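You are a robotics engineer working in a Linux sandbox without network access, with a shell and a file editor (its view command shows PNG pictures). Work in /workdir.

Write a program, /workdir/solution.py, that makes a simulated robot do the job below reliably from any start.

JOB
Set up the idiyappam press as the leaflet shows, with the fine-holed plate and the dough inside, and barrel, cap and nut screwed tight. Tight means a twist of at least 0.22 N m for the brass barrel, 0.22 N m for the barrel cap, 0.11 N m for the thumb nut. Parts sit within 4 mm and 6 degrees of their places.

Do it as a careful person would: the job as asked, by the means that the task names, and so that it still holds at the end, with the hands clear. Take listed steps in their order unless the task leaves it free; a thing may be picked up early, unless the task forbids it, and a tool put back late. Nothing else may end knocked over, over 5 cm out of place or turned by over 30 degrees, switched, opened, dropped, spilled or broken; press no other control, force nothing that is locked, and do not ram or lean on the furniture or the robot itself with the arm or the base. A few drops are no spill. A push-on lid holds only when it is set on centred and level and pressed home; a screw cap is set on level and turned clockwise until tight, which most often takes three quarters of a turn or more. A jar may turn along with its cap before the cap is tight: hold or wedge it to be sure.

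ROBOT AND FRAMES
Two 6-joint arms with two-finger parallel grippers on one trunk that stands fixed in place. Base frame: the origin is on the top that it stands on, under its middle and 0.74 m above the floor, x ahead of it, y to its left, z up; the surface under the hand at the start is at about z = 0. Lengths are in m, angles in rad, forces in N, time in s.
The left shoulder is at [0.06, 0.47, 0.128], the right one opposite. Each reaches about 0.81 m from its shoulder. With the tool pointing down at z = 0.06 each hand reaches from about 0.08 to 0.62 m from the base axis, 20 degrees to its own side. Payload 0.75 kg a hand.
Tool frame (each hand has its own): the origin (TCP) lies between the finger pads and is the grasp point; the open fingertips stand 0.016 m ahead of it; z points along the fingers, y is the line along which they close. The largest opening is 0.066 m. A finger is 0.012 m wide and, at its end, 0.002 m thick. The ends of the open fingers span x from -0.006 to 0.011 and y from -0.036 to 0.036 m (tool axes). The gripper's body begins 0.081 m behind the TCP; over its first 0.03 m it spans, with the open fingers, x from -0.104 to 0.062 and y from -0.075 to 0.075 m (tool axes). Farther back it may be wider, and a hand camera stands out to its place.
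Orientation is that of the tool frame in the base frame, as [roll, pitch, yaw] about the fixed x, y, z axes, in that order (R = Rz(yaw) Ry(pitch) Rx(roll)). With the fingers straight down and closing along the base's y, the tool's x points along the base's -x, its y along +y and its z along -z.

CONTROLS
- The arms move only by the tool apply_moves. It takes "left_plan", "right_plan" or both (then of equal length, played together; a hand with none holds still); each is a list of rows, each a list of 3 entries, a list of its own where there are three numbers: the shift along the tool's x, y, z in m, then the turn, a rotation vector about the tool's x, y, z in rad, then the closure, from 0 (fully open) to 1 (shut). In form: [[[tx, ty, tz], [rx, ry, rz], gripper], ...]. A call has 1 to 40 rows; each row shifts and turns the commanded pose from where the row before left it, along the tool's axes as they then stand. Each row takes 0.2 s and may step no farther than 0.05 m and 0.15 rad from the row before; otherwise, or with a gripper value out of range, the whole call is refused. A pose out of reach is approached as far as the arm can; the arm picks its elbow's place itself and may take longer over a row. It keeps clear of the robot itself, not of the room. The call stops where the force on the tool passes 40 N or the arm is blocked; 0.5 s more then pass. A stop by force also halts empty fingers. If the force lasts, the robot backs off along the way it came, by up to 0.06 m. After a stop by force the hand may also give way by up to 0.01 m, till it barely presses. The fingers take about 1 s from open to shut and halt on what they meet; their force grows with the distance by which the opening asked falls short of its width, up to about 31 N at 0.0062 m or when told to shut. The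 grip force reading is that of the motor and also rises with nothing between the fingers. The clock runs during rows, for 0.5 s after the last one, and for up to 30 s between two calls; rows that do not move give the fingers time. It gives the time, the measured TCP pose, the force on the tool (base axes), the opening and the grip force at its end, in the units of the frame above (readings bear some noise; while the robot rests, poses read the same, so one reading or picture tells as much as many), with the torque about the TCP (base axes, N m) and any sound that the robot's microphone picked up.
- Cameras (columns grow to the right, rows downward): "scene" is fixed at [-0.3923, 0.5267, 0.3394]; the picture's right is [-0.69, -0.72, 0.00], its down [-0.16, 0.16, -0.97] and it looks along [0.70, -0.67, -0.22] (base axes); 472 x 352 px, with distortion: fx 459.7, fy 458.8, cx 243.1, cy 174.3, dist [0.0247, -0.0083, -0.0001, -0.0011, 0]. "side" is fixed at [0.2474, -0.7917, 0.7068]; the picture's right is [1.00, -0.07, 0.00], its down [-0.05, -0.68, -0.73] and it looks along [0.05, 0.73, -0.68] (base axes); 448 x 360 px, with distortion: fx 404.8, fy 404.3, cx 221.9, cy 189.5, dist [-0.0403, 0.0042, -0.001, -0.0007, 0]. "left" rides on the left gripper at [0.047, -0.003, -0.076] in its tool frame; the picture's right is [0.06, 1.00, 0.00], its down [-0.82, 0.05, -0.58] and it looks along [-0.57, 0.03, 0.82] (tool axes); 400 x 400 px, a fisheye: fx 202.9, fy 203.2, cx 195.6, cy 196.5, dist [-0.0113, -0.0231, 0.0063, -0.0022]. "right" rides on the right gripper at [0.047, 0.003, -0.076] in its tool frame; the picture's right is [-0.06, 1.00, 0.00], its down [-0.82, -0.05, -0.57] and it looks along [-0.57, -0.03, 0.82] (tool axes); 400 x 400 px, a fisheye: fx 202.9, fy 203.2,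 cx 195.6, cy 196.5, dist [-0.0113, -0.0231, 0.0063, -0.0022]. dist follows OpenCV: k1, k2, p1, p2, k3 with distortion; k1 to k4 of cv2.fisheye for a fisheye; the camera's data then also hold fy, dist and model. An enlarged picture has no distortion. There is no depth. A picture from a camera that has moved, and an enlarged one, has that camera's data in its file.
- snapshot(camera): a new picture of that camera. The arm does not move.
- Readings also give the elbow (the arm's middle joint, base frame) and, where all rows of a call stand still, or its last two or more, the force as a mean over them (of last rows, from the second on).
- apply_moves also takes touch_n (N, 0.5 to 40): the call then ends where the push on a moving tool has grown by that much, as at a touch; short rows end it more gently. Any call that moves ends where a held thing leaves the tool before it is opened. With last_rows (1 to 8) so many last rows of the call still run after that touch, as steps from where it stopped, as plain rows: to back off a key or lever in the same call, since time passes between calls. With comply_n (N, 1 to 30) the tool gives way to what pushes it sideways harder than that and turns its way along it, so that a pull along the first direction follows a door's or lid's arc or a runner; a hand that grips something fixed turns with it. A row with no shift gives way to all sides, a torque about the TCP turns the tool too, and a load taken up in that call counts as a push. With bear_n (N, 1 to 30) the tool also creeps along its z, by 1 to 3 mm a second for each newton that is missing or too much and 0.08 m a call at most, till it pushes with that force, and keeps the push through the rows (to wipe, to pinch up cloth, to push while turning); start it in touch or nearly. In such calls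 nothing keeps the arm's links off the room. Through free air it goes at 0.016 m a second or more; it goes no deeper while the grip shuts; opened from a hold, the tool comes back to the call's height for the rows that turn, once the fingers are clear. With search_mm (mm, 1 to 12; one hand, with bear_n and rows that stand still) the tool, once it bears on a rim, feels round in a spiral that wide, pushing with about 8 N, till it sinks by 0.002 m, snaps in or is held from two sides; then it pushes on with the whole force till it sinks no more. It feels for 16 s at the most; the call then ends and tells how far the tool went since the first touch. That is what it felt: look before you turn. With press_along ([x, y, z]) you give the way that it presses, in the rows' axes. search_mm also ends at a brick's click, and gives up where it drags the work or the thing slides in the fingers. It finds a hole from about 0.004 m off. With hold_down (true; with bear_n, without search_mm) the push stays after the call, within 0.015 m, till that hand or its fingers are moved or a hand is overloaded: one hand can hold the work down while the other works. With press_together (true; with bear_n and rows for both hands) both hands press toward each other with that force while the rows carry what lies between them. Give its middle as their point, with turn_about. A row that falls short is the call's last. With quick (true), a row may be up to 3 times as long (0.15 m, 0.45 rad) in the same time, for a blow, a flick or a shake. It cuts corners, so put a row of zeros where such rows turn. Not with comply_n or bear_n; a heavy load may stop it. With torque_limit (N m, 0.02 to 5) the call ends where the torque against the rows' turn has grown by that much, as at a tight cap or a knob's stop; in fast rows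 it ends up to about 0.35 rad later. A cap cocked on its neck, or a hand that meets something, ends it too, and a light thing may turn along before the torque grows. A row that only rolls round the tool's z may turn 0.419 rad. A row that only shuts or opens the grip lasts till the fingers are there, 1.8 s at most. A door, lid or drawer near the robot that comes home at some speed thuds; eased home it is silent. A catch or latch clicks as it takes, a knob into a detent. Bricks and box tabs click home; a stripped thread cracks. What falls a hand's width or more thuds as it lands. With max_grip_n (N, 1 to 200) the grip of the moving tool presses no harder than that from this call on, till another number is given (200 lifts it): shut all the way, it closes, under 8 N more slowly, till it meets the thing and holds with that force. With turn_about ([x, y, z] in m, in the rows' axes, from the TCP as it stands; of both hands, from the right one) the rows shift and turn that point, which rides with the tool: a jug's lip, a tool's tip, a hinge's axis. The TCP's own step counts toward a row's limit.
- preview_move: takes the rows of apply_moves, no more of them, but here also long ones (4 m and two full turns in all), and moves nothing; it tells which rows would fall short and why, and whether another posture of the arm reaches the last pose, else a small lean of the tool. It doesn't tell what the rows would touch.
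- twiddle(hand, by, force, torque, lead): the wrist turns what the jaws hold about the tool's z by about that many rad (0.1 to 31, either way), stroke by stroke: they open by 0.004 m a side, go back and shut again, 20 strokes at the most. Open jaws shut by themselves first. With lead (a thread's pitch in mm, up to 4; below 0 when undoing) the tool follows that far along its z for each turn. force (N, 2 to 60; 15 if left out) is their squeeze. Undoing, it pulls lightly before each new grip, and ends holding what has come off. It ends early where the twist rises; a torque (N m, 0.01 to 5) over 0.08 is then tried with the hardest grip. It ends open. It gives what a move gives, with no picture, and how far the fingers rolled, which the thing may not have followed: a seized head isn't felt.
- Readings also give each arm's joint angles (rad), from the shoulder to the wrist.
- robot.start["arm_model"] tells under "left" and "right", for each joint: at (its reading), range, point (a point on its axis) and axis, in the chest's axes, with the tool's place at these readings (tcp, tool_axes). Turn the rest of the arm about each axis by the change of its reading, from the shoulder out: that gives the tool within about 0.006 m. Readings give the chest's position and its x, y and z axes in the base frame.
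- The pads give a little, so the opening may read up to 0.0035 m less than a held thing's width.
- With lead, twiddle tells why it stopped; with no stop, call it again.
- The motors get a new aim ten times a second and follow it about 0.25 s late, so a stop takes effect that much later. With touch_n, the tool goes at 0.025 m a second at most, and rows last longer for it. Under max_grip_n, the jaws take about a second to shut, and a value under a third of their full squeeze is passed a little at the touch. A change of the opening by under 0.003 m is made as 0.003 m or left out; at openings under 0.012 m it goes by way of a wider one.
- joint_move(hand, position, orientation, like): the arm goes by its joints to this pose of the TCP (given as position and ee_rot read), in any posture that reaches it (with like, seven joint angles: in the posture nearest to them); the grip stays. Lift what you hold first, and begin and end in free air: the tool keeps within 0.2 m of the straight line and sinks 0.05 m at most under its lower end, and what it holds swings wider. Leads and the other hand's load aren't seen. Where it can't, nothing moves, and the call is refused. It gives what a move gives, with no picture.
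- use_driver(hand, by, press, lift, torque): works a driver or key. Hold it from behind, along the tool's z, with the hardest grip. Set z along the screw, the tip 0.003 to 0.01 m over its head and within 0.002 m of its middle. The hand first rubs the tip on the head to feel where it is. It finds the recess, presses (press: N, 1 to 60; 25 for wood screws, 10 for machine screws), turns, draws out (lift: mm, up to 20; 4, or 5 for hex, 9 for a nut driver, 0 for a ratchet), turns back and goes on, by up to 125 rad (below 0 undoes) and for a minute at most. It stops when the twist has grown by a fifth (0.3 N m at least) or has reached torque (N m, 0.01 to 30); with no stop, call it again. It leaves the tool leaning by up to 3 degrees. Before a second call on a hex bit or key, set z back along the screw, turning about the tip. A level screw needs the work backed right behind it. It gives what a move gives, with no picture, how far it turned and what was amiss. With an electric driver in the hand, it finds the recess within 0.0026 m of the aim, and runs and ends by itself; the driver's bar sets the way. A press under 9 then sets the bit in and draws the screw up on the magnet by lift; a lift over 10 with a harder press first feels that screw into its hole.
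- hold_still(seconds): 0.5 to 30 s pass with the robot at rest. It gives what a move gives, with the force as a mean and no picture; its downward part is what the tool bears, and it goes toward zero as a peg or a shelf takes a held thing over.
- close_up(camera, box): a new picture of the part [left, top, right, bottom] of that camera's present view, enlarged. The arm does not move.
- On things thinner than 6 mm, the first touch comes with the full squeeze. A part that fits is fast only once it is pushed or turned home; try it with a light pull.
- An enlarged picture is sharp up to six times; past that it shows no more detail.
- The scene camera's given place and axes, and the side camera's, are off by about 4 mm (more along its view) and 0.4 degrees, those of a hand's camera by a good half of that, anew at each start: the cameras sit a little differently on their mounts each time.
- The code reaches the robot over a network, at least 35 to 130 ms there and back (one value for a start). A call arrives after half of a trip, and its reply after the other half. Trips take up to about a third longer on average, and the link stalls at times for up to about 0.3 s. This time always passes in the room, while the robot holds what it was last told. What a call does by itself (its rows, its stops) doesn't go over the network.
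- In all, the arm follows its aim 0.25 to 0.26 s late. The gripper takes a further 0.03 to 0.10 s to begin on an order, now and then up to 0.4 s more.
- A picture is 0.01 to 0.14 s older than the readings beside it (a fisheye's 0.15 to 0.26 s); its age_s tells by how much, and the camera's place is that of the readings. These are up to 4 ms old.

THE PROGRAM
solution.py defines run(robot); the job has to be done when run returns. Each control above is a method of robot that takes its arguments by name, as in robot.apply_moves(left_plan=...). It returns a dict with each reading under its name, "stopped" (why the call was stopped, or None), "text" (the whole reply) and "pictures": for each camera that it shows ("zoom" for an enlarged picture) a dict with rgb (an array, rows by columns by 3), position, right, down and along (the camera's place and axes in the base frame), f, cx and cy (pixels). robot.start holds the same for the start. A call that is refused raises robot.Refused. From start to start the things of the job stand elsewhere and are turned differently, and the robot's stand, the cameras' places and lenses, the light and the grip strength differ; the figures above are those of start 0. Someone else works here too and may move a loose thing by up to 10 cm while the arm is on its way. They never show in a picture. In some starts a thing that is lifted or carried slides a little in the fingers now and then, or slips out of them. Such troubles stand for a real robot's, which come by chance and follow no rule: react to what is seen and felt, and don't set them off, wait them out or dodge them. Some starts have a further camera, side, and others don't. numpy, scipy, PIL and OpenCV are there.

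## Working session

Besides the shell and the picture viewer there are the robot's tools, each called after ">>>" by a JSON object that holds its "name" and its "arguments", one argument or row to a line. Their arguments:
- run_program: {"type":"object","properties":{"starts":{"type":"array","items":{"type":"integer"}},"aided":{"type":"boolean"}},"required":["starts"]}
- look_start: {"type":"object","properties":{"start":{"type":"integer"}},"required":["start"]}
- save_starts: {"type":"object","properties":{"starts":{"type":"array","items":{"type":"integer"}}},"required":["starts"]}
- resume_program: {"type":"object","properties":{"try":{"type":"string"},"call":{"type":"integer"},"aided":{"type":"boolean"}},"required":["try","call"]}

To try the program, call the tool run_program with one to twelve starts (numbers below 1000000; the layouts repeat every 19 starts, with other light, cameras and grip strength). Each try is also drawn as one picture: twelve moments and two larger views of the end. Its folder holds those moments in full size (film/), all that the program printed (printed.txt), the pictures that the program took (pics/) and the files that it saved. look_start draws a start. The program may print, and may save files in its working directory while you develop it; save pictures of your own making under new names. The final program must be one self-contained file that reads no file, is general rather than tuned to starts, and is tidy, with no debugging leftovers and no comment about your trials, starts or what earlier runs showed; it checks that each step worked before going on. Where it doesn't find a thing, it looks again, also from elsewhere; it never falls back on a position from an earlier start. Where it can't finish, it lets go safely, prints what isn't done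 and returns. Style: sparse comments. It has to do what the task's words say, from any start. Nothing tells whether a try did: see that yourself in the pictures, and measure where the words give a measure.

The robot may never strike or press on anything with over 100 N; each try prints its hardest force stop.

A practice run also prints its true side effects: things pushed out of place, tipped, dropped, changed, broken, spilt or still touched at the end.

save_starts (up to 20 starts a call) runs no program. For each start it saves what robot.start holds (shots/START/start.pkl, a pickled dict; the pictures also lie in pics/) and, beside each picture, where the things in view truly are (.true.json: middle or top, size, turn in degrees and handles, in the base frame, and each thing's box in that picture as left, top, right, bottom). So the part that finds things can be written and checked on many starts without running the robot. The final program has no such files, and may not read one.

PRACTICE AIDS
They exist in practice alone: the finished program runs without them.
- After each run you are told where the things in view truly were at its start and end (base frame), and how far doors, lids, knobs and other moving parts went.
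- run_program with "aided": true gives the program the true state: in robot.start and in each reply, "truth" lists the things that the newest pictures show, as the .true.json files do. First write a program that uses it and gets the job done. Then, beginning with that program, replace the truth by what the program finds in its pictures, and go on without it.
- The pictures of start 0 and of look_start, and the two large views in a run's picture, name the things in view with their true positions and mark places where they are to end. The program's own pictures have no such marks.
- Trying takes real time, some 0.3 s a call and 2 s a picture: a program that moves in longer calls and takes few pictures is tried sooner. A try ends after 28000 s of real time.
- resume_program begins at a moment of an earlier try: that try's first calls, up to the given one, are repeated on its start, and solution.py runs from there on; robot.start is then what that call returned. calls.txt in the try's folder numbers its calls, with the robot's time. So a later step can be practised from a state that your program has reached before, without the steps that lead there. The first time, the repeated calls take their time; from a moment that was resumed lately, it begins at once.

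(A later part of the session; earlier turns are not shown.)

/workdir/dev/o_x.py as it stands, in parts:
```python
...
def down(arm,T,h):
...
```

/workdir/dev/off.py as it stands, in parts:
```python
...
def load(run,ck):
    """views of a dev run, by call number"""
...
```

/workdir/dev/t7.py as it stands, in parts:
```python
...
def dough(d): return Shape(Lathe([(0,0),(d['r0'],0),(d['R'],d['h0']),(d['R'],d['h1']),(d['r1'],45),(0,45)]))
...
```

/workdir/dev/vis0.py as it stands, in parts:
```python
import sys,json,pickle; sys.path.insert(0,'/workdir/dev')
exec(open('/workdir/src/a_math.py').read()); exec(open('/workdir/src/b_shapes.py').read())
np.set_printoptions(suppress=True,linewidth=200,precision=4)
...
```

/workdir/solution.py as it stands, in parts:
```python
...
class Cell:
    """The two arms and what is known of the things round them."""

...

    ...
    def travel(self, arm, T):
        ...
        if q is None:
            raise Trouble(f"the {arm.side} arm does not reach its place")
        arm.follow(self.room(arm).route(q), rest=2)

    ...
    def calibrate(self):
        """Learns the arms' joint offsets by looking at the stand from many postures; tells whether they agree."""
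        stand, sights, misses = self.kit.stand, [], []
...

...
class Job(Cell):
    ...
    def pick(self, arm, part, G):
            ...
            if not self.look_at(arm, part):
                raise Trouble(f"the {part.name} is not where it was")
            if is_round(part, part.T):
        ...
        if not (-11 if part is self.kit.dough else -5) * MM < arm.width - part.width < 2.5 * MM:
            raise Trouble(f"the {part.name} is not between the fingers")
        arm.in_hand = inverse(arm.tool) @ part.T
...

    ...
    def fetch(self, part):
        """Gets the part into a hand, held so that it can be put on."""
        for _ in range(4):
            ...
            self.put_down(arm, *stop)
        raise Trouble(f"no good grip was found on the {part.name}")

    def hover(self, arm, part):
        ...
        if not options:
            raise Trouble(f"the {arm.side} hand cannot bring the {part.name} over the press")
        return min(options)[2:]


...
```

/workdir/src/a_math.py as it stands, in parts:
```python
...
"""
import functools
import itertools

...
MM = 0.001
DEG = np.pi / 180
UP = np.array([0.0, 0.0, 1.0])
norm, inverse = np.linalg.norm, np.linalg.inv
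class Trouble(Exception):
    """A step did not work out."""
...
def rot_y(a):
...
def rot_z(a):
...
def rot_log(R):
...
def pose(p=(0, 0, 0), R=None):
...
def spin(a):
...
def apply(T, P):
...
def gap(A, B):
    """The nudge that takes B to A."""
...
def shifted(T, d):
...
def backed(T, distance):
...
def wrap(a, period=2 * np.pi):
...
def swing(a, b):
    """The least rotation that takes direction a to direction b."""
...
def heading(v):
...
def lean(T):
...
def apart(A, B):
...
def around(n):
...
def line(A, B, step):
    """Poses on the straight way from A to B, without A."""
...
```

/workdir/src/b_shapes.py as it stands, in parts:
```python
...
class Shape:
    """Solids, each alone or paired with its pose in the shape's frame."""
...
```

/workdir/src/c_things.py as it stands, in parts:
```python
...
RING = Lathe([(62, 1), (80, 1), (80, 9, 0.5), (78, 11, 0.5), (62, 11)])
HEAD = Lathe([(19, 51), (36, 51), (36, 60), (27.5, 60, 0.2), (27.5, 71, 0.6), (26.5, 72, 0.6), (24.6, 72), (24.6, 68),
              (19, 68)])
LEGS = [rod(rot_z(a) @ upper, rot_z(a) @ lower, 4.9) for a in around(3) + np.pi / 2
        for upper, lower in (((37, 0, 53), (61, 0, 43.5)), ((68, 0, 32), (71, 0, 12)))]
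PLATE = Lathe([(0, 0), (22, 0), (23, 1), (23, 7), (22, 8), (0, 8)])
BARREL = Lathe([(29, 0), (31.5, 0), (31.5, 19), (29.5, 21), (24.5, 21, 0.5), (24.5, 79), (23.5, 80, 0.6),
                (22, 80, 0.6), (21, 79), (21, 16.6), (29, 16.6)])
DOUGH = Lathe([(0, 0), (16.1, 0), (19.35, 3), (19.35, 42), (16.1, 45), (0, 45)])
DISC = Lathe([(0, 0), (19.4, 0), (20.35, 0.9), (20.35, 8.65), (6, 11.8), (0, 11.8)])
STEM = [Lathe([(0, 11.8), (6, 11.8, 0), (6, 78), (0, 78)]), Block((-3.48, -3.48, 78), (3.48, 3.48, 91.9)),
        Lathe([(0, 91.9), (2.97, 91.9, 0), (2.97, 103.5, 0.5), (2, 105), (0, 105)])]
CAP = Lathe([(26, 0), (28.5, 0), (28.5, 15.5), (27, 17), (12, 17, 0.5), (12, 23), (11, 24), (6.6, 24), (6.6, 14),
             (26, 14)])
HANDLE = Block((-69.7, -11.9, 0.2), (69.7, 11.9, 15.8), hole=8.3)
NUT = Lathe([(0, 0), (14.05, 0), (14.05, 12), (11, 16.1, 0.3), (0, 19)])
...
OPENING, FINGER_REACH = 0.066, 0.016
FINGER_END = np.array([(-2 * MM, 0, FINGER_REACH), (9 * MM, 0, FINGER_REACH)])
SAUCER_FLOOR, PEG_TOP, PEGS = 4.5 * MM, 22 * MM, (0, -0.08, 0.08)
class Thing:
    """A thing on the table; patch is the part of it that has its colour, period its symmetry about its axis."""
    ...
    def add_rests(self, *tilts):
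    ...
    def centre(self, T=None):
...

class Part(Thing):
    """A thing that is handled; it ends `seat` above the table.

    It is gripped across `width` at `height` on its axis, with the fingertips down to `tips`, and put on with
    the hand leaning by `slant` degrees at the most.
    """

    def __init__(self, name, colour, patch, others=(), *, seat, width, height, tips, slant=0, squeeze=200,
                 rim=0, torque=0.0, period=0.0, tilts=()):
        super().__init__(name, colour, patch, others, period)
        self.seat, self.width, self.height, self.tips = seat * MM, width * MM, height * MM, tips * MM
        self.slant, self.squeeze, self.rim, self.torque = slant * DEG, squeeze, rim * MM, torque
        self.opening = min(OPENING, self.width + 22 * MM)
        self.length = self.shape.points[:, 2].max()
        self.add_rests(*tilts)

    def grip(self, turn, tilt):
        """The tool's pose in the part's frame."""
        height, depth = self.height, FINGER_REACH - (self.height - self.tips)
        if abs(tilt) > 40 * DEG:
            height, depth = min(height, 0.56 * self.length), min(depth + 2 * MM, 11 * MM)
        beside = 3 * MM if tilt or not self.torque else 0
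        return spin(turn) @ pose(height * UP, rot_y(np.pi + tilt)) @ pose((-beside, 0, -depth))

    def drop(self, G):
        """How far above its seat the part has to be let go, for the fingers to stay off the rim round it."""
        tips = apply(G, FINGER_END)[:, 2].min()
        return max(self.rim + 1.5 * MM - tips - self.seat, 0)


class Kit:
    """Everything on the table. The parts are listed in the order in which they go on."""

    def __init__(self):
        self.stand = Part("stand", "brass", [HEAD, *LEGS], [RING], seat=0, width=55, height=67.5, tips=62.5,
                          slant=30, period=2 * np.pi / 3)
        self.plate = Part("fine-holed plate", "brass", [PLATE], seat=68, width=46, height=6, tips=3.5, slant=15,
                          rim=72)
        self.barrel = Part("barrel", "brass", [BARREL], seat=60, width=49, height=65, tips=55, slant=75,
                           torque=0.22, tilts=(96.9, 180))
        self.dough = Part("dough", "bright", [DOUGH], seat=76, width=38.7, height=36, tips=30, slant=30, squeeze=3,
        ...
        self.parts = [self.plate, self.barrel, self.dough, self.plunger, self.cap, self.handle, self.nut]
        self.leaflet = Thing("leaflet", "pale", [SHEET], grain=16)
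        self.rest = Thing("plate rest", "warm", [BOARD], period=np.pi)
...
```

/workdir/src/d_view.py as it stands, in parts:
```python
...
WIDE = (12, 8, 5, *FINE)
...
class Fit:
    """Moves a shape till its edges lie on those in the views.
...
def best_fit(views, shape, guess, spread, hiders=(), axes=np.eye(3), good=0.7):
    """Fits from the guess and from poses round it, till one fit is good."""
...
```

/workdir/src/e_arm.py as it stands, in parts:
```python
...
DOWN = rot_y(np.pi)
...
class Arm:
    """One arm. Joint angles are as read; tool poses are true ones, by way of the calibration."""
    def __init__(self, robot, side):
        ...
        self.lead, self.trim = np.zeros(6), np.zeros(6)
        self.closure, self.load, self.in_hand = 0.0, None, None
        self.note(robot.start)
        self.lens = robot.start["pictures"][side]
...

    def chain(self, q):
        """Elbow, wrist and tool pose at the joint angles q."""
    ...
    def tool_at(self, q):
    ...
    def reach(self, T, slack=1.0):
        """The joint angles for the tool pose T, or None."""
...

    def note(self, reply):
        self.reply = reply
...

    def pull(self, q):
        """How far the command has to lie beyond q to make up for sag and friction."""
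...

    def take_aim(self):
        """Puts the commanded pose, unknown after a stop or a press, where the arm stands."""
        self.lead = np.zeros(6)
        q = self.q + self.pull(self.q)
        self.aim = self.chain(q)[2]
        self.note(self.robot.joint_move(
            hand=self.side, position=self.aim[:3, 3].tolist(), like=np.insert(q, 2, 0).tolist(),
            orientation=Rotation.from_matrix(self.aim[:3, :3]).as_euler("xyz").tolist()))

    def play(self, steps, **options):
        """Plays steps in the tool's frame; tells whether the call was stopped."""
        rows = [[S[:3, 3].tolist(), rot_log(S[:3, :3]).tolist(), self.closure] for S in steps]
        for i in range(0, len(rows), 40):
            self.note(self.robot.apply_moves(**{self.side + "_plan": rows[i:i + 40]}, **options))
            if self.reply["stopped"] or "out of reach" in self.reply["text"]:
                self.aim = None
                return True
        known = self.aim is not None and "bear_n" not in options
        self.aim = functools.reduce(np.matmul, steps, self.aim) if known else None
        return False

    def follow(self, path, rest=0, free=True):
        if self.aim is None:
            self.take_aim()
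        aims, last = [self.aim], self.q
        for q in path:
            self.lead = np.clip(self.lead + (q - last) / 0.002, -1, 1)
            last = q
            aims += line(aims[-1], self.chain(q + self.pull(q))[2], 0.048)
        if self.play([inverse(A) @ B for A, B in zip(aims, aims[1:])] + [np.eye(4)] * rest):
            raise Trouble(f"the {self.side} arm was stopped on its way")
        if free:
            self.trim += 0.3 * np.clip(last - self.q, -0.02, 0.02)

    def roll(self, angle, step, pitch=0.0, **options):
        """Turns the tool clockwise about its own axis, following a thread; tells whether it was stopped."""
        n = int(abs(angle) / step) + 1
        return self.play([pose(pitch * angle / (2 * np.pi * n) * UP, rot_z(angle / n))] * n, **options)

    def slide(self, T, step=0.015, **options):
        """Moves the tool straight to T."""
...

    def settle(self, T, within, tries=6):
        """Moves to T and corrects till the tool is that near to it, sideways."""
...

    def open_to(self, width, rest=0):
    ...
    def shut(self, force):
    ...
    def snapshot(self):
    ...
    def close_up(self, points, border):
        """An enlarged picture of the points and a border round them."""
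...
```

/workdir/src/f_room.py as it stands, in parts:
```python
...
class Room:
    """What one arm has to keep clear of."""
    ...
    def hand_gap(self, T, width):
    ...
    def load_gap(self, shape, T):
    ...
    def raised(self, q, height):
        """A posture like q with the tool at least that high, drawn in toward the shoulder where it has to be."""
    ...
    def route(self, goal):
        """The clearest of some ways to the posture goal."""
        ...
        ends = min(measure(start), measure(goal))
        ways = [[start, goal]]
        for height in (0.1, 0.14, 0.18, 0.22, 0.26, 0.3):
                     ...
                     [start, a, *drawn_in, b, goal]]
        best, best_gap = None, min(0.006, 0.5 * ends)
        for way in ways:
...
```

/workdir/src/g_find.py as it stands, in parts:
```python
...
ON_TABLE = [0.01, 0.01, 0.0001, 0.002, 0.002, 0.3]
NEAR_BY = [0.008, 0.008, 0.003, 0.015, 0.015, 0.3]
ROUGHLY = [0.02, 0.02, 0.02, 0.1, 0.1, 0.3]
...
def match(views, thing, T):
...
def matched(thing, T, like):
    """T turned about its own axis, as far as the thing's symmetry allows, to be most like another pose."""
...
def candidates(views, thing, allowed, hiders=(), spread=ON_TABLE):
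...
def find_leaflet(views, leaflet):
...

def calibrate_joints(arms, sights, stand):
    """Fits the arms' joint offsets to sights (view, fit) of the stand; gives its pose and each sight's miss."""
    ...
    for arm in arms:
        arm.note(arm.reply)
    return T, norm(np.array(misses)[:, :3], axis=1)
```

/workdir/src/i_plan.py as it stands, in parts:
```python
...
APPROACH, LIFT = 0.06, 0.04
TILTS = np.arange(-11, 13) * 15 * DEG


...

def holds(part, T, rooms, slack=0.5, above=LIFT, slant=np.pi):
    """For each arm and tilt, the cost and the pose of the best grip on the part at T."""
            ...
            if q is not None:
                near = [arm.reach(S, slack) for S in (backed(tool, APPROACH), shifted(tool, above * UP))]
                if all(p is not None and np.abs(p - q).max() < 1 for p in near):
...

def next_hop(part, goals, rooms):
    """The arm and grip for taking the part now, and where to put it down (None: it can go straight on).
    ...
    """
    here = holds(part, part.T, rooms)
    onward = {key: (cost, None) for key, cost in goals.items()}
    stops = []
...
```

View /tmp/m.png

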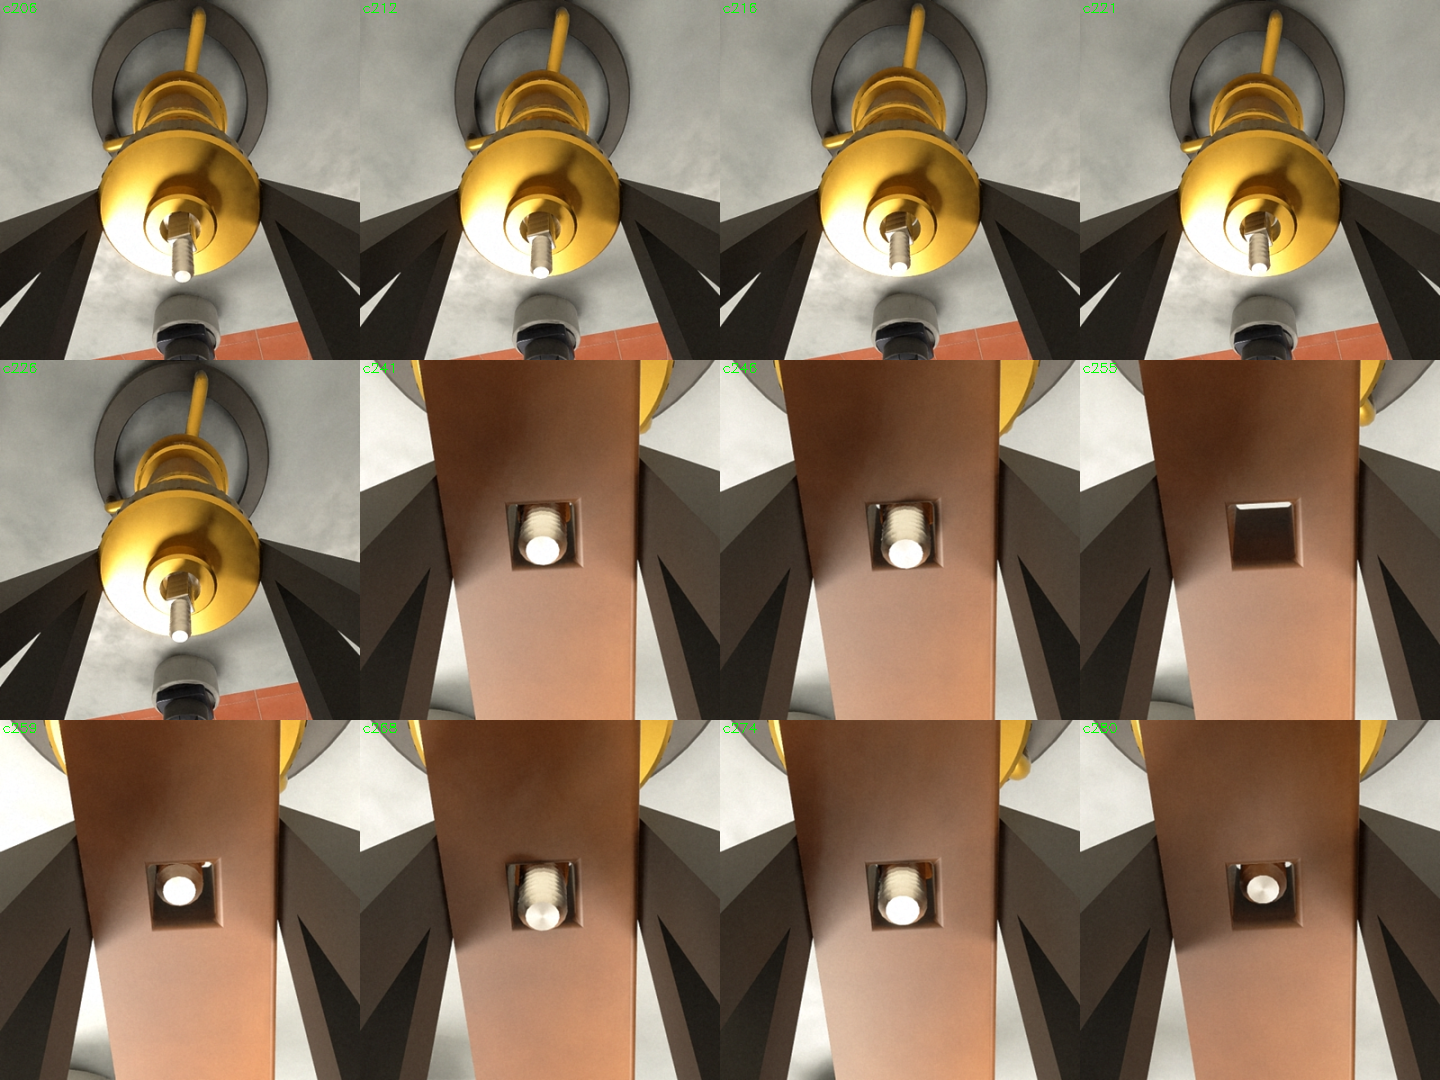

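```bash
cd /workdir; cp -r src dev/src_v1; python3 - <<'E'
p='src/c_things.py'; s=open(p).read()
a=s.index("class Part(Thing)"); b=s.index("        self.leaflet = Thing(")
s=s[:a]+'''class Part(Thing):
    """A thing that is handled; it ends `seat` above the table.

    It is gripped across `width` at `height` on its axis, with the fingertips down to `tips`, and put on with
    the hand leaning by `slant` degrees at the most; the hand is clear of it `away` farther back.
    A thread is given as the height at which it starts, its pitch and the twist that makes it tight.
    """

    def __init__(self, name, colour, patch, others=(), *, seat, width, height, tips, slant=0, away=60, squeeze=200,
                 give=5, rim=0, thread=(0, 0, 0), period=0.0, tilts=()):
        super().__init__(name, colour, patch, others, period)
        self.seat, self.width, self.height, self.tips = seat * MM, width * MM, height * MM, tips * MM
        self.slant, self.away, self.squeeze, self.give, self.rim = slant * DEG, away * MM, squeeze, give * MM, rim * MM
        self.rise, self.pitch, self.torque = thread[0] * MM, thread[1] * MM, thread[2]
        self.opening = min(OPENING, self.width + 22 * MM)
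        self.length = self.shape.points[:, 2].max()
        self.host = None
        self.add_rests(*tilts)

    def grip(self, turn, tilt):
        """The tool's pose in the part's frame."""
        height, depth = self.height, FINGER_REACH - (self.height - self.tips)
        if abs(tilt) > 40 * DEG:
            height, depth = min(height, 0.56 * self.length), min(depth + 2 * MM, 11 * MM)
        beside = 3 * MM if tilt or (self.slant and not self.torque) else 0
        return spin(turn) @ pose(height * UP, rot_y(np.pi + tilt)) @ pose((-beside, 0, -depth))

    def drop(self, G):
        """How far above its seat the part is let go: on its thread, or so that the fingers stay off a rim."""
        tips = apply(G, FINGER_END)[:, 2].min()
        return max(self.rim + 1.5 * MM - tips - self.seat, self.rise - MM)

    def fills(self, width):
        return -self.give < width - self.width < 2.5 * MM


class Kit:
    """Everything on the table. The parts are listed in the order in which they go on, each lined up on its host."""

    def __init__(self):
        self.stand = Part("stand", "brass", [HEAD, *LEGS], [RING], seat=0, width=55, height=67.5, tips=62.5,
                          slant=30, period=2 * np.pi / 3)
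        self.plate = Part("fine-holed plate", "brass", [PLATE], seat=68, width=46, height=6, tips=3.5, slant=15,
                          rim=72)
        self.barrel = Part("barrel", "brass", [BARREL], seat=60, width=49, height=65, tips=55, slant=75,
                           thread=(8, 3.2, 0.22), tilts=(96.9, 180))
        self.dough = Part("dough", "bright", [DOUGH], seat=76, width=38.7, height=36, tips=30, slant=30, squeeze=3,
                          give=12, rim=140, tilts=(90,))
        self.plunger = Part("plunger", "brass", [DISC], STEM, seat=121, width=12, height=66, tips=58, slant=30,
                            period=np.pi / 2, tilts=(100.5,))
        self.cap = Part("cap", "brass", [CAP], seat=128, width=57, height=11.5, tips=7, away=96,
                        thread=(8, 3.2, 0.22), tilts=(90, 180))
        self.handle = Part("handle", "wood", [HANDLE], seat=199, width=24, height=9, tips=4, away=35, period=np.pi)
        self.nut = Part("nut", "brass", [NUT], seat=215, width=28.4, height=8, tips=4, away=22,
                        thread=(5.5, 1, 0.11), tilts=(90, 180))
        self.parts = [self.plate, self.barrel, self.dough, self.plunger, self.cap, self.handle, self.nut]
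        for part, host in zip(self.parts, [self.stand] * 2 + [self.barrel] * 3 + [self.plunger, self.handle]):
            part.host = host
'''+s[b:].rstrip('\n')+'''

    def press(self, parts):
        """The stand with these parts on it, as one thing."""
        brass = [(solid, pose(part.seat * UP) @ T) for part in (self.stand, *parts) if part.colour == "brass"
                 for solid, T in part.patch.solids]
        return Thing("press", "brass", brass, [RING], self.stand.period)
'''
open(p,'w').write(s)

p='src/e_arm.py'; s=open(p).read()
a=s.index("    def take_aim(self"); b=s.index("    def settle(self")
s=s[:a]+'''    def take_aim(self):
        """Puts the commanded pose, unknown after a stop, where the arm stands."""
        self.lead = np.zeros(6)
        q = self.q + self.pull(self.q)
        aim = self.chain(q)[2]
        self.note(self.robot.joint_move(
            hand=self.side, position=aim[:3, 3].tolist(), like=np.insert(q, 2, 0).tolist(),
            orientation=Rotation.from_matrix(aim[:3, :3]).as_euler("xyz").tolist()))
        self.aim = aim

    def play(self, steps, **options):
        """Plays steps in the tool's frame; tells whether the call was stopped."""
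        rows = [[S[:3, 3].tolist(), rot_log(S[:3, :3]).tolist(), self.closure] for S in steps]
        aim, self.aim = self.aim, None
        for i in range(0, len(rows), 40):
            self.note(self.robot.apply_moves(**{self.side + "_plan": rows[i:i + 40]}, **options))
            if self.reply["stopped"] or "out of reach" in self.reply["text"]:
                return True
        if aim is not None:
            self.aim = functools.reduce(np.matmul, steps, aim)
        return False

    def follow(self, path, rest=0, free=True):
        """Goes through the postures; in free air, what it misses the last one by is learnt."""
        if self.aim is None:
            self.take_aim()
        aims, last = [self.aim], self.q
        for q in path:
            self.lead = np.clip(self.lead + (q - last) / 0.002, -1, 1)
            last = q
            aims += line(aims[-1], self.chain(q + self.pull(q))[2], 0.048)
        stopped = self.play([inverse(A) @ B for A, B in zip(aims, aims[1:])] + [np.eye(4)] * rest)
        if stopped or np.abs(last - self.q)[:3].max() > 0.08:
            self.aim = None
            raise Trouble(f"the {self.side} arm was stopped on its way")
        if self.load and not self.load.fills(self.width):
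            raise Trouble(f"the {self.load.name} has slipped out of the fingers")
        if free:
            self.trim += 0.3 * np.clip(last - self.q, -0.02, 0.02)

    def relax(self):
        """Eases the command, so that the arm neither pushes nor creeps."""
        self.lead = np.zeros(6)
        self.follow([self.q], free=False)

    def roll(self, angle, step, pitch=0.0, push=0.0, **options):
        """Turns the tool clockwise about its own axis, along a thread; tells whether it was stopped."""
        n = int(abs(angle) / step) + 1
        turns = [pose(pitch * angle / (2 * np.pi * n) * UP, rot_z(angle / n))] * n
        return self.play([pose(push * UP)] + turns, **options)

    def trace(self, poses, **options):
        path = [self.reach(T, 0) for T in poses]
        if any(q is None for q in path) or np.abs(np.diff([self.q] + path, axis=0)).max() > 0.6:
            raise Trouble(f"the {self.side} arm cannot go straight to its place")
        self.follow(path, **options)

    def slide(self, T, step=0.015, **options):
        self.trace(line(self.tool, T, step), **options)

'''+s[b:]
s=s.replace('''    def note(self, reply):''','''    def read(self, reply):''').replace("self.note(","self.read(")
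s=s.replace('''    def pull(self, q):''','''    def holding(self, T):
        """The tool pose that has the load at T."""
        return T @ inverse(self.in_hand)

    def pull(self, q):''')
s=s.replace("self.closure, self.load, self.in_hand = 0.0, None, None","self.closure, self.load, self.in_hand, self.taken_from = 0.0, None, None, None")
open(p,'w').write(s)

p='src/g_find.py'; s=open(p).read()
s=s.replace("arm.note(arm.reply)","arm.read(arm.reply)")
open(p,'w').write(s)

p='src/f_room.py'; s=open(p).read()
a=s.index("        ways = [[start, goal]]"); b=s.index("        best, best_gap = None")
s=s[:a]+'''        ways = [[start, self.raised(start, height), self.raised(goal, height), goal]
                for height in (0.15, 0.19, 0.23, 0.27, 0.31)]
        for a, b in [way[1:3] for way in ways[::2]]:
            drawn_in = [np.r_[q[0], -0.35, 1.75, 0, 1.74, q[5]] for q in (a, b)]
            ways += [[start, a, drawn_in[0], b, goal], [start, a, drawn_in[1], b, goal],
                     [start, a, *drawn_in, b, goal]]
        ways.insert(0 if apart(arm.tool, arm.tool_at(goal)) < 0.06 else 5, [start, goal])
'''+s[b:]
open(p,'w').write(s)

p='src/i_plan.py'; s=open(p).read()
s=s.replace("def holds(part, T, rooms, slack=0.5, above=LIFT, slant=np.pi):","def holds(part, T, rooms, slack=0.5, away=APPROACH, above=LIFT, slant=np.pi):")
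s=s.replace("for S in (backed(tool, APPROACH), shifted","for S in (backed(tool, away), shifted")
s=s.rstrip('\n')+'''


def brace(room, handle):
    """The cost and the pose, in the handle's frame, of the best hold on an end of the handle from the side."""
    arm, best = room.arm, (np.inf, None)
    for turn, slope in itertools.product(around(2), (0, 0.17, 0.33)):
        G = spin(turn) @ pose((0.066, 0, 0.008), rot_y(-np.pi / 2 - slope))
        qs = [arm.reach(backed(handle @ spin(a) @ G, d), 0.5) for a in (0, -PLAY) for d in (0, 0.05)]
        if all(q is not None for q in qs) and np.ptp(qs, axis=0).max() < 1:
            clear = min(room.gap(q, 0.046) for q in qs)
            cost = max(map(strain, qs)) + 3 * np.exp(-clear / 0.01) + abs(slope - 0.17)
            if clear > 0.006 and cost < best[0]:
                best = cost, G
    return best
'''
s=s.replace("TILTS = np.arange(-11, 13) * 15 * DEG","TILTS = np.arange(-11, 13) * 15 * DEG\nPLAY = 10.5 * DEG  # of the handle on its square and between the fingers, each way")
open(p,'w').write(s)
E
cat > src/h_cell.py <<'E'


# ---------------------------------------------------------------- the work place

SURVEY = [(0.38, 0.38, 0), (0.32, 0.12, 0), (0.19, 0.1, np.pi), (0.2, 0.3, np.pi)]
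SECOND_SURVEY = [(0.17, 0.2, 0), (0.3, 0.56, 0), (0.42, 0.2, 0), (0.3, 0.2, np.pi), (0.1, 0.22, -2.4),
                 (0.26, 0.55, np.pi)]
SURE = 0.48


class Cell:
    """The two arms and what is known of the things round them."""

    def __init__(self, robot):
        self.kit = Kit()
        self.arms = [Arm(robot, "left"), Arm(robot, "right")]
        self.fitted, self.calibrated = [], False

    def other(self, arm):
        return self.arms[arm is self.arms[0]]

    def known(self, *without):
        return [thing for thing in self.kit.things if thing.T is not None and thing not in without]

    def hiders(self, *without):
        return [(thing.shape, thing.T) for thing in self.known(*without)]

    def room(self, arm, *without, alone=False):
        wall = 0.6 if self.kit.leaflet.T is None else self.kit.leaflet.T[0, 3] + 0.085
        return Room(arm, [] if alone else [self.other(arm)], self.known(arm.load, *without), wall)

    def travel(self, arm, T):
        q = arm.reach(T, 0)
        if q is None:
            raise Trouble(f"the {arm.side} arm does not reach its place")
        arm.follow(self.room(arm).route(q), rest=2)

    def park(self, arm):
        T = pose((0.3, -0.5 * arm.sign, 0.25), DOWN)
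        if norm(gap(T, arm.tool)[:3]) > 0.02:
            self.travel(arm, T)

    def survey(self, spots):
        views = []
        for arm in self.arms:
            self.park(self.other(arm))
            for x, y, yaw in spots:
                with contextlib.suppress(Trouble):
                    self.travel(arm, pose((x, -y * arm.sign, 0.25), rot_z(-yaw * arm.sign) @ DOWN))
                    views.append(arm.snapshot())
        return views

    def viewpoints(self, arm, middle, distances):
        """Postures from which the camera looks at a point."""
        for tilt, turn, roll, distance in itertools.product((0, 0.35, 0.7), np.arange(-2, 3) * 0.6, around(8),
                                                            distances):
            R = rot_z(heading(middle - arm.shoulder) + turn) @ rot_y(np.pi - tilt) @ rot_z(roll)
            T = pose(middle, R) @ pose((-0.045, 0, -distance))
            q = arm.reach(T)
            if q is not None and T[0, 3] > 0.12:
                yield q

    def face(self, middle):
        """Takes a hand's camera near a point; gives the arm."""
        for arm in sorted(self.arms, key=lambda arm: norm(middle - arm.shoulder)):
            self.park(self.other(arm))
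            room = self.room(arm)
            for q in sorted(self.viewpoints(arm, middle, (0.07, 0.1)), key=lambda q: norm(q - arm.q) + strain(q)):
                if room.gap(q, OPENING) > 0.03:
                    arm.follow(room.route(q), rest=2)
                    return arm
        raise Trouble("no hand can go near for a close look")

    def sight_stand(self, arm, border):
        stand = self.kit.stand
        view = arm.close_up(apply(stand.T, stand.shape.points), border)
        fit = Fit([view], stand.shape, stand.T, ROUGHLY, blurs=WIDE)
        if fit.quality < 0.6:
            for _, T in candidates([view], stand, lambda spot: True, spread=ROUGHLY)[:1]:
                fit = Fit([view], stand.shape, matched(stand, T, stand.T), ROUGHLY, blurs=WIDE)
        return (view, fit) if fit.quality > 0.5 else None

    def calibrate(self):
        """Learns the arms' joint offsets by looking at the stand from many postures; tells whether they agree."""
        stand, sights, misses = self.kit.stand, [], []
        for arm in self.arms[::-1]:
            self.park(self.other(arm))
            room = self.room(arm)
            pool = [q for q in self.viewpoints(arm, stand.centre(), (0.17, 0.22))
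                    if arm.tool_at(q)[2, 3] > 0.16 and room.gap(q, OPENING) > 0.035]
            for i, q in enumerate(most_unlike(pool, 8)):
                with contextlib.suppress(Trouble):
                    arm.follow(room.route(q), rest=2)
                    sight = self.sight_stand(arm, 0.04 if i < 3 else 0.015)
                    if sight:
                        sights.append(sight)
                        stand.T, misses = calibrate_joints(self.arms, sights, stand.T)
        counts = [sum(view.arm is arm and miss < 2 * MM for (view, _), miss in zip(sights, misses))
                  for arm in self.arms]
        return min(counts) >= 6

    def is_vacant(self, spot, *without):
        """Whether a patch of colour at the spot is neither on the leaflet nor on a thing already found."""
        if spot[0] < -0.09 or abs(spot[1]) > 0.66:
            return False
        if self.kit.leaflet.T is not None:
            x, y, _ = apply(inverse(self.kit.leaflet.T), spot)
            if y > 0.1 or (abs(x) < 0.23 and y > -0.1):
                return False
        return all(other.shape.tree.query(apply(inverse(other.T), spot))[0] > 0.012
                   and norm(spot[:2] - other.centre()[:2]) > 0.02
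                   for other in self.known(self.kit.leaflet, self.kit.saucer, *without))

    def find(self, views, thing):
        found = candidates(views, thing, lambda spot: self.is_vacant(spot, thing), self.hiders(thing))
        thing.T = found[0][1] if found and found[0][0] > SURE else None
        return thing.T is not None

    def move_press(self, T):
        stand = self.kit.stand
        for part in self.fitted:
            part.T = T @ inverse(stand.T) @ part.T
        stand.T = T

    def find_press(self, views):
        stand, press = self.kit.stand, self.kit.press(self.fitted)
        found = [each for view in views
                 for each in candidates([view], press, lambda spot: self.is_vacant(spot, stand, *self.fitted))]
        score, T = max(found, key=lambda each: each[0], default=(0, None))
        if score > SURE:
            self.move_press(T if stand.T is None else matched(stand, T, stand.T))
        return score > SURE

    def find_plates(self, views):
        """Finds the plates on their pegs or on the table, and tells the fine one by its many holes."""
        kit = self.kit
        plates = [plate for plate in (kit.plate, *kit.spares) if plate not in self.fitted]
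        pegs = [] if kit.rest.T is None else [kit.rest.T @ pose((x, 0, PEG_TOP)) for x in PEGS]
        seen = [Fit(views, kit.plate.shape, T, ON_TABLE, blurs=(3, 2, 1)).T for T in pegs]
        for plate, T in zip(plates, [T for T in seen if match(views, kit.plate, T) > 0.45]):
            plate.T = T
        for plate in plates:
            if plate.T is None:
                self.find(views, plate)
        if kit.plate in plates:
            for plate in [plate for plate in plates if plate.T is not None]:
                view = self.face(plate.centre()).close_up(apply(plate.T, plate.shape.points), 0.012)
                plate.T = best_fit([view], plate.shape, plate.T, NEAR_BY).T
                if hole_count(view, plate.T) > 20:
                    plate.T, kit.plate.T = kit.plate.T, plate.T
                    return
            kit.plate.T = None

    def find_loose(self, views):
        kit = self.kit
        for thing in (kit.rest, kit.barrel, kit.cap, kit.plunger, kit.nut, kit.handle):
            if thing.T is None:
                self.find(views, thing)
        if kit.dough.T is None and self.find(views, kit.dish):
            kit.saucer.T, kit.dough.T = kit.dish.T, shifted(kit.dish.T, SAUCER_FLOOR * UP)
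        for thing in (kit.saucer, kit.dough):
            if thing.T is None:
                self.find(views, thing)
        self.find_plates(views)

    def take_stock(self):
        """Looks the table over and finds everything anew, from further places too while a part is missing."""
        kit, views = self.kit, []
        for spots in (SURVEY, SECOND_SURVEY):
            views += self.survey(spots)
            for thing in self.known(kit.stand, kit.leaflet, *self.fitted):
                thing.T = None
            if kit.leaflet.T is None:
                kit.leaflet.T = find_leaflet(views, kit.leaflet)
            found = self.find_press(views)
            if found and not self.calibrated:
                self.calibrated = self.calibrate()
                if not self.calibrated:
                    raise Trouble("the sights of the stand do not agree")
                for view in views:
                    view.place()
                kit.leaflet.T = find_leaflet(views, kit.leaflet)
            if found:
                self.find_loose(views)
                if all(part.T is not None for part in kit.parts):
                    break
        if not found:
            raise Trouble("the stand is not to be seen")
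E
cat > src/j_job.py <<'E'


# ---------------------------------------------------------------- handling

IN_HAND = [0.003, 0.001, 0.003, 0.015, 0.1, 0.05]
AT_SEAT = [0.002, 0.002, 0.002, 0.01, 0.01, 0.2]
ASKEW = [0.003, 0.003, 0.004, 0.06, 0.06, 0.2]
SEEN = 0.55


class Handling(Cell):
    """Taking parts up and putting them down."""

    def top(self):
        return max(part.T[2, 3] + part.length for part in (self.kit.stand, *self.fitted))

    def is_over_press(self, T):
        return apart(T, self.kit.stand.T) < 0.04 and T[2, 3] > 0.04

    def look_at(self, arm, thing, spread=NEAR_BY):
        """Corrects the thing's pose from a close-up; tells whether it was seen."""
        view = arm.close_up(apply(thing.T, thing.shape.points), 0.012)
        fit = best_fit([view], thing.shape, thing.T, spread, self.hiders(thing))
        if fit.quality > SEEN:
            thing.T = fit.T if thing.period else matched(thing, fit.T, thing.T)
        return fit.quality > SEEN

    def look_in_hand(self, arm):
        part, shape = arm.load, arm.load.shape
        if part is self.kit.dough:
            part.T = part.T @ spin(heading(arm.tool[:3, 1] @ part.T[:3, :3]) - np.pi / 2)
            shape = Shape((DOUGH, np.diag([1, min((arm.width + MM) / part.width, 1), 1, 1])))
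        view = arm.close_up(apply(part.T, shape.points), 0.008)
        fit = best_fit([view], shape, part.T, IN_HAND, axes=view.tool[:3, :3])
        if fit.quality > SEEN:
            part.T, arm.in_hand = fit.T, inverse(view.tool) @ fit.T
        return fit.quality > SEEN

    def approach(self, arm, part, G, away, opening):
        """Brings the open hand to the grip G, looking at the part on the way."""
        arm.open_to(opening)
        self.travel(arm, backed(part.T @ G, away))
        for distance in (0.4 * away, 0, 0):
            if not self.look_at(arm, part):
                raise Trouble(f"the {part.name} is not where it was")
            miss = norm(gap(part.T @ G, arm.tool)[:3])
            if distance or miss > 0.005:
                arm.slide(backed(part.T @ G, distance), rest=2)
            elif miss > 1.2 * MM:
                arm.settle(part.T @ G, 1.2 * MM)

    def close_on(self, arm, part):
        arm.shut(part.squeeze)
        if not part.fills(arm.width):
            raise Trouble(f"the {part.name} is not between the fingers")

    def pick(self, arm, part, G):
        on_press = self.is_over_press(part.T)
        self.park(self.other(arm))
        self.approach(arm, part, G, part.away if on_press else APPROACH, part.opening)
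        self.close_on(arm, part)
        arm.in_hand = inverse(arm.tool) @ part.T
        arm.in_hand[1, 3] -= apply(arm.in_hand, part.height * UP)[1]
        arm.load, arm.taken_from = part, None if on_press else (part.T, G)
        lift = max(self.top() + 0.012 - part.T[2, 3], 0.015) if on_press else LIFT
        arm.slide(shifted(arm.tool, lift * UP), rest=2)
        self.look_in_hand(arm)

    def let_go(self, arm, away=APPROACH):
        part, arm.load, arm.in_hand = arm.load, None, None
        arm.open_to(part.opening, rest=1)
        arm.slide(backed(arm.tool, away), rest=2)

    def put_down(self, arm, T, G):
        part = arm.load
        goal = T @ G @ arm.in_hand
        goal = pose(T[:3, 3], swing(goal[:3, 2], T[:3, 2]) @ goal[:3, :3])
        self.travel(arm, arm.holding(shifted(goal, LIFT * UP)))
        self.look_in_hand(arm)
        goal = matched(part, goal, part.T)
        arm.slide(arm.holding(shifted(goal, -MM * UP)), step=0.008, rest=2, free=False)
        self.let_go(arm)
        part.T = goal
        self.look_at(arm, part)

    def set_aside(self, arm):
        """Puts the load back where it was, or on a free spot."""
        part, room = arm.load, self.room(arm)
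        if self.is_over_press(part.T):
            arm.slide(shifted(arm.tool, max(self.top() + 0.012 - part.T[2, 3], 0) * UP), step=0.005)
        G = inverse(arm.in_hand)
        rest = min(part.rests, key=lambda rest: abs(lean(rest) - lean(part.T)))
        spots = [(pose((*spot, 0)) @ spin(turn) @ rest, G) for spot in free_spots(part, room) for turn in around(8)]
        for place in [arm.taken_from] * bool(arm.taken_from) + spots:
            q = arm.reach(place[0] @ place[1])
            if arm.load and q is not None and room.gap(q, part.opening) > 2 * MM:
                with contextlib.suppress(Trouble):
                    return self.put_down(arm, *place)
            if arm.load and not part.fills(arm.width):
                return None
        raise Trouble(f"there is no place to put the {part.name} down")

    def free_hands(self):
        """Empties both hands without dropping anything and draws them back."""
        for arm in self.arms:
            if arm.load and arm.load.fills(arm.width):
                self.set_aside(arm)
            arm.load = arm.in_hand = None
            if self.kit.stand.T is not None and self.room(arm).gap(arm.q, arm.width) < 0.012:
                arm.open_to(arm.width + 0.02, rest=1)
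                for away in (0.025, 0.02, 0.02):
                    with contextlib.suppress(Trouble):
                        arm.slide(backed(arm.tool, away))
            arm.open_to(OPENING)


# ---------------------------------------------------------------- the job

STROKE = 5.2
SQUARE_TOP = 0.014  # above the handle's seat


class Job(Handling):
    def __init__(self, robot):
        super().__init__(robot)
        self.done, self.ready = [], False

    def upright_arm(self, T, slack):
        """The arm that works best pointing straight down over the stand at T, or None."""
        costs = {}
        for arm in self.arms:
            R = rot_z(heading(T[:3, 3] - arm.shoulder)) @ DOWN
            qs = [arm.reach(pose(T[:3, 3] + z * UP, R), slack) for z in (0.12, 0.265)]
            if all(q is not None for q in qs):
                costs[arm] = strain(qs[1])
        return min(costs, key=costs.get, default=None)

    def turner(self):
        arm = self.upright_arm(self.kit.stand.T, 0.2)
        if arm is None:
            raise Trouble("no hand reaches over the press")
        return arm

    def place_stand(self):
        """Shifts the stand, as little as will do, if no hand can screw the parts on where it is."""
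        stand = self.kit.stand
        if self.fitted or self.upright_arm(stand.T, 0.8):
            return
        rooms = [self.room(arm, stand, alone=True) for arm in self.arms]
        here = holds(stand, stand.T, rooms, slant=stand.slant)
        options = []
        for shift in np.mgrid[-0.16:0.161:0.008, -0.16:0.161:0.008, 0:1].reshape(3, -1).T:
            T = shifted(stand.T, shift)
            if norm(shift) < 0.16 and self.upright_arm(T, 1.3):
                space = rooms[0].load_gap(stand.shape, T)
                options += [(20 * norm(shift) + 3 * np.exp(-space / 0.01) + cost, arm, G, T)
                            for (arm, _), (cost, G) in here.items()
                            if space > 0.006 and arm.reach(T @ G) is not None]
        if not options:
            raise Trouble("there is no place for the stand within reach")
        _, arm, G, T = min(options, key=lambda option: option[0])
        self.pick(arm, stand, G)
        self.put_down(arm, T, G)
        if self.upright_arm(stand.T, 0.5) is None:
            raise Trouble("the stand is still out of reach")

    def seat(self, part):
        """The part's pose on the press. The handle goes on across the way that it has to point for the other hand."""
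        host = part.host
        middle = np.r_[apply(host.T, host.length * UP)[:2], host.T[2, 3] + part.seat - host.seat]
        if part is not self.kit.handle:
            return pose(middle)
        room = self.room(self.other(self.turner()), part, alone=True)
        turns = around(72)[:36]
        costs = np.minimum([brace(room, pose(middle, rot_z(a)))[0] for a in turns], 5)
        return pose(middle, rot_z(turns[sum(np.roll(costs, k) for k in range(-2, 3)).argmin()] + np.pi / 2))

    def fetch(self, part):
        """Gets the part into a hand, held so that it can be put on."""
        rooms = [self.room(arm, part, alone=True) for arm in self.arms]
        T = shifted(self.seat(part), (part.drop(part.grip(0, 0)) + 0.003) * UP)
        goals = holds(part, T, rooms, 0.3, part.away, self.top() + 0.012 - T[2, 3], part.slant)
        for _ in range(5):
            away = part.away if self.is_over_press(part.T) else APPROACH
            arm, G, stop = next_hop(part, {key: cost for key, (cost, _) in goals.items()}, rooms, away)
            self.pick(arm, part, G)
            if stop is None:
                return arm
            self.put_down(arm, *stop)
        raise Trouble(f"no good grip was found on the {part.name}")

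    def look_at_press(self, arm, part):
        """Corrects the poses of the press and of the part's host."""
        stand, before = self.kit.stand, self.kit.stand.T
        if not self.look_at(arm, stand):
            raise Trouble("the stand is not where it was")
        stand.T, now = before, stand.T
        self.move_press(now)
        if part.host is not stand:
            self.look_at(arm, part.host, AT_SEAT)

    def hover(self, arm, part):
        """The best turn of the part on its seat, and a tool pose beside the press from which to see both."""
        room, seat, options = self.room(arm), self.seat(part), []
        for turn in around(2 if part is self.kit.handle else 24):
            tool = arm.holding(seat @ spin(turn))
            above = shifted(tool, (self.top() + 0.012 - seat[2, 3]) * UP)
            for side in (-1, 1):
                look = shifted(above, -(0.045 * above[:3, 0] + 0.028 * side * above[:3, 1]) * [1, 1, 0])
                qs = [arm.reach(T, 0.2) for T in (tool, above, look)]
                if all(q is not None for q in qs) and np.ptp(qs, axis=0).max() < 1:
                    clear = min(room.hand_gap(T, arm.width) for T in (above, look))
                    cost = sum(map(strain, qs)) + 0.1 * abs(qs[0][5]) + 3 * np.exp(-clear / 0.006)
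                    options.append((cost, (seat @ spin(turn))[:3, :3], look))
        if not options:
            raise Trouble(f"the {arm.side} hand cannot bring the {part.name} over the press")
        return min(options, key=lambda option: option[0])[1:]

    def lower(self, arm, T):
        """Lowers the load to T in short stages; tells whether it went down freely."""
        part = arm.load
        drop = part.T[2, 3] - T[2, 3]
        for height in np.linspace(drop, 0, int(abs(drop) / 0.007) + 2)[1:]:
            arm.slide(arm.holding(shifted(T, height * UP)), step=0.002, rest=1, free=False)
            if part.T[2, 3] - T[2, 3] - height > 4.5 * MM:
                return False
        return True

    def insert(self, arm, part, T):
        """Lowers the part to its seat T. The handle gets a quarter turn on the way, to find the square."""
        if part is self.kit.handle:
            feeling = shifted(T, (SQUARE_TOP - 0.005) * UP)
            if not self.lower(arm, feeling):
                return False
            turn = np.copysign(np.pi / 2, arm.sign * arm.q[5])
            arm.trace([arm.holding(feeling @ spin(a)) for a in np.linspace(0, turn, 25)], free=False)
            T = T @ spin(turn)
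        return self.lower(arm, shifted(T, part.drop(inverse(arm.in_hand)) * UP))

    def is_seated(self, arm, part, rise):
        """Looks whether the part sits level at its place, that far above its seat."""
        self.look_at_press(arm, part)
        if not self.look_at(arm, part, ASKEW):
            return False
        high = part.T[2, 3] - part.host.T[2, 3] - (part.seat + rise - part.host.seat)
        return abs(high) < 3 * MM and apart(part.T, self.kit.stand.T) < 4 * MM and lean(part.T) < 3 * DEG

    def put_on(self, arm, part):
        for aside in [(0, 0, 0), (0, 0, 0), *(MM * rot_z(a)[0] for a in around(3))]:
            R, look = self.hover(arm, part)
            self.travel(arm, look)
            self.look_in_hand(arm)
            self.look_at_press(arm, part)
            T = pose(self.seat(part)[:3, 3] + aside, R)
            above = shifted(T, (self.top() + 0.007 - T[2, 3]) * UP)
            arm.slide(arm.holding(above), rest=1)
            if not self.look_in_hand(arm):
                raise Trouble(f"the {part.name} is not seen between the fingers")
            arm.settle(arm.holding(above), 0.7 * MM)
            if self.insert(arm, part, T):
                T = pose(T[:3, 3] + part.rise * UP, rot_z(heading(part.T[:, 0])))
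                self.let_go(arm, part.away)
                part.T = T
                if not self.is_seated(arm, part, part.rise):
                    raise Trouble(f"the {part.name} does not sit at its place")
                return
            arm.slide(shifted(arm.tool, (above[2, 3] - part.T[2, 3]) * UP), step=0.004)
        raise Trouble(f"the {part.name} does not go down to its place")

    def take_from_above(self, arm, part, wrist):
        """Sets the open fingers round a part on the press, with the wrist rolled that far."""
        if not self.is_over_press(arm.tool) or lean(arm.tool) < np.pi - 0.1:
            level = rot_z(heading(part.T[:3, 3] - arm.shoulder) - wrist)
            part.T = pose(part.T[:3, 3], level)
            self.approach(arm, part, part.grip(0, 0), part.away, part.opening)
        arm.roll(wrist - arm.sign * arm.q[5], 0.41)
        if not self.look_at(arm, part, AT_SEAT):
            raise Trouble(f"the {part.name} is not seen on the press")
        part.T = pose(part.T[:3, 3], rot_z(heading(-arm.tool[:, 0])))
        arm.settle(part.T @ part.grip(0, 0), 0.8 * MM)
        arm.relax()

    def stroke(self, arm, part, angle, limit):
        """Turns the part clockwise with one grip; gives how far, and whether the twist reached the limit."""
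        self.take_from_above(arm, part, -np.sign(angle) * STROKE / 2)
        self.close_on(arm, part)
        start = arm.q[5]
        push = 0.008 if part is not self.kit.nut and angle > 0 else 0
        stopped = arm.roll(angle, 0.14, part.pitch, push, torque_limit=limit)
        tight, turned = stopped and "torque" in str(arm.reply["stopped"]), arm.sign * (arm.q[5] - start)
        arm.relax()
        arm.open_to(part.opening)
        return turned, tight

    def screw(self, arm, part):
        """Turns the part down till two strokes running end at the twist asked for, with some to spare."""
        stops = 0
        for _ in range(int(part.rise / part.pitch * 2 * np.pi / STROKE) + 7):
            turned, tight = self.stroke(arm, part, STROKE, 1.45 * part.torque)
            room_left = part.T[2, 3] - part.host.T[2, 3] - (part.seat - part.host.seat)
            part.T = shifted(part.T, -np.clip(turned * part.pitch / (2 * np.pi), 0, max(room_left, 0)) * UP)
            stops = stops + 1 if tight else 0
            if stops > 1:
                return
        raise Trouble(f"the {part.name} does not get tight")

    def tighten(self, part):
        """Screws a part down. For the nut, the other hand keeps the handle and the plunger from turning along."""
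        arm, handle = self.turner(), self.kit.handle
        helper = self.other(arm)
        if part is self.kit.nut:
            G = brace(self.room(helper, handle), handle.T)[1]
            if G is None:
                raise Trouble("no hand can hold the handle")
            self.approach(helper, handle, G, 0.05, handle.opening)
            helper.relax()
            helper.open_to(handle.width + 2.5 * MM, rest=1)
            held = helper.tool
        else:
            self.park(helper)
        self.screw(arm, part)
        arm.slide(backed(arm.tool, part.away), rest=2)
        if part is self.kit.nut:
            axis = pose(handle.T[:3, 3])
            helper.slide(axis @ spin(-PLAY) @ inverse(axis) @ held, step=0.003, rest=2, free=False)
            handle.T = handle.T @ spin(-PLAY)
            helper.open_to(handle.opening, rest=1)
            helper.slide(backed(helper.tool, 0.05))
            self.park(helper)
        if not self.is_seated(arm, part, 0):
            self.stroke(arm, part, -STROKE, 2 * part.torque)
            raise Trouble(f"the {part.name} has jammed on its thread")

    def set_handle(self):
        """Turns nut, handle and plunger as one, till the handle lies square to a leg as in the leaflet."""
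        kit, arm = self.kit, self.turner()
        for _ in range(4):
            if not self.is_over_press(arm.tool):
                self.take_from_above(arm, kit.nut, 0)
                arm.slide(backed(arm.tool, kit.nut.away), rest=2)
            self.look_at_press(arm, kit.nut)
            if not self.look_at(arm, kit.handle):
                raise Trouble("the handle is not seen on the press")
            off = wrap(heading(kit.handle.T[:, 0]) - heading(kit.stand.T[:, 0]), np.pi / 3)
            if abs(off) < 2.5 * DEG:
                return
            self.take_from_above(arm, kit.nut, np.clip(arm.sign * arm.q[5], -2, 2))
            self.close_on(arm, kit.nut)
            arm.roll(off, 0.04)
            arm.open_to(kit.nut.opening, rest=1)
            arm.slide(backed(arm.tool, kit.nut.away), rest=2)
            kit.handle.T = kit.handle.T @ spin(-off)
        raise Trouble("the handle does not stay as in the leaflet")

    def mount(self, part):
        if part not in self.fitted:
            self.place_stand()
            if part.T is None:
                raise Trouble(f"the {part.name} is not to be seen")
            if part.T is not None:
                self.put_on(self.fetch(part), part)
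            self.fitted.append(part)
        if part.torque and part not in self.done:
            self.tighten(part)
            self.done.append(part)
        if part is self.kit.nut:
            self.set_handle()

    def recover(self, part):
        """Frees the hands and looks at everything again, first of all for the part on the press."""
        at_press = part not in self.fitted and part.T is not None and apart(part.T, self.kit.stand.T) < 0.06
        self.free_hands()
        self.take_stock()
        if at_press:
            seat, on_table = self.seat(part), part.T
            part.T = None
            arm = self.face(part.centre(seat))
            for rise in (part.rise, part.rise + 0.008, part.rise + 0.016):
                part.T = shifted(seat, rise * UP)
                if self.look_at(arm, part, ASKEW):
                    if self.is_seated(arm, part, part.rise):
                        self.fitted.append(part)
                    return
            part.T = on_table


def run(robot):
    job = Job(robot)
    troubles = (Trouble, robot.Refused)
    parts = list(job.kit.parts)
    for arm in job.arms:
        job.park(arm)
        arm.open_to(OPENING, rest=1)
        calibrate_mount(arm)
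    tries, lost = 0, True
    while parts and tries < 5:
        try:
            if lost:
                job.recover(parts[0])
            job.mount(parts[0])
            parts.pop(0)
            tries, lost = 0, False
        except troubles as trouble:
            print(f"Trouble: {trouble}.")
            tries, lost = tries + 1, True
    with contextlib.suppress(*troubles):
        job.free_hands()
    for arm in job.arms:
        with contextlib.suppress(*troubles):
            job.park(arm)
    print("Not done: " + ", ".join(part.name for part in parts) + "." if parts else "The press is set up.")
E
python3 - <<'E'
p='/workdir/src/a_math.py'; s=open(p).read()
s=s.replace("import functools\n","import contextlib\nimport functools\n")
open(p,'w').write(s)
p='/workdir/src/g_find.py'; s=open(p).read()
s=s.replace('''def calibrate_joints(''','''def most_unlike(postures, count):
    """So many of the postures, as unlike each other as may be, in the order of the wrist's roll."""
    scaled = np.reshape(postures, (-1, 6)) * [2, 2, 2, 1.5, 1.5, 0.5]
    chosen = [0][:len(postures)]
    while len(chosen) < min(count, len(postures)):
        chosen.append(np.min([norm(scaled - scaled[i], axis=1) for i in chosen], 0).argmax())
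    return sorted((postures[i] for i in chosen), key=lambda q: q[5])


def calibrate_joints(''')
open(p,'w').write(s)
p='/workdir/src/i_plan.py'; s=open(p).read()
s=s.replace("def next_hop(part, goals, rooms):","def next_hop(part, goals, rooms, away):").replace("here = holds(part, part.T, rooms)\n","here = holds(part, part.T, rooms, away=away, above=min(away, LIFT))\n")
open(p,'w').write(s)
E
```

```text
(no output)
```

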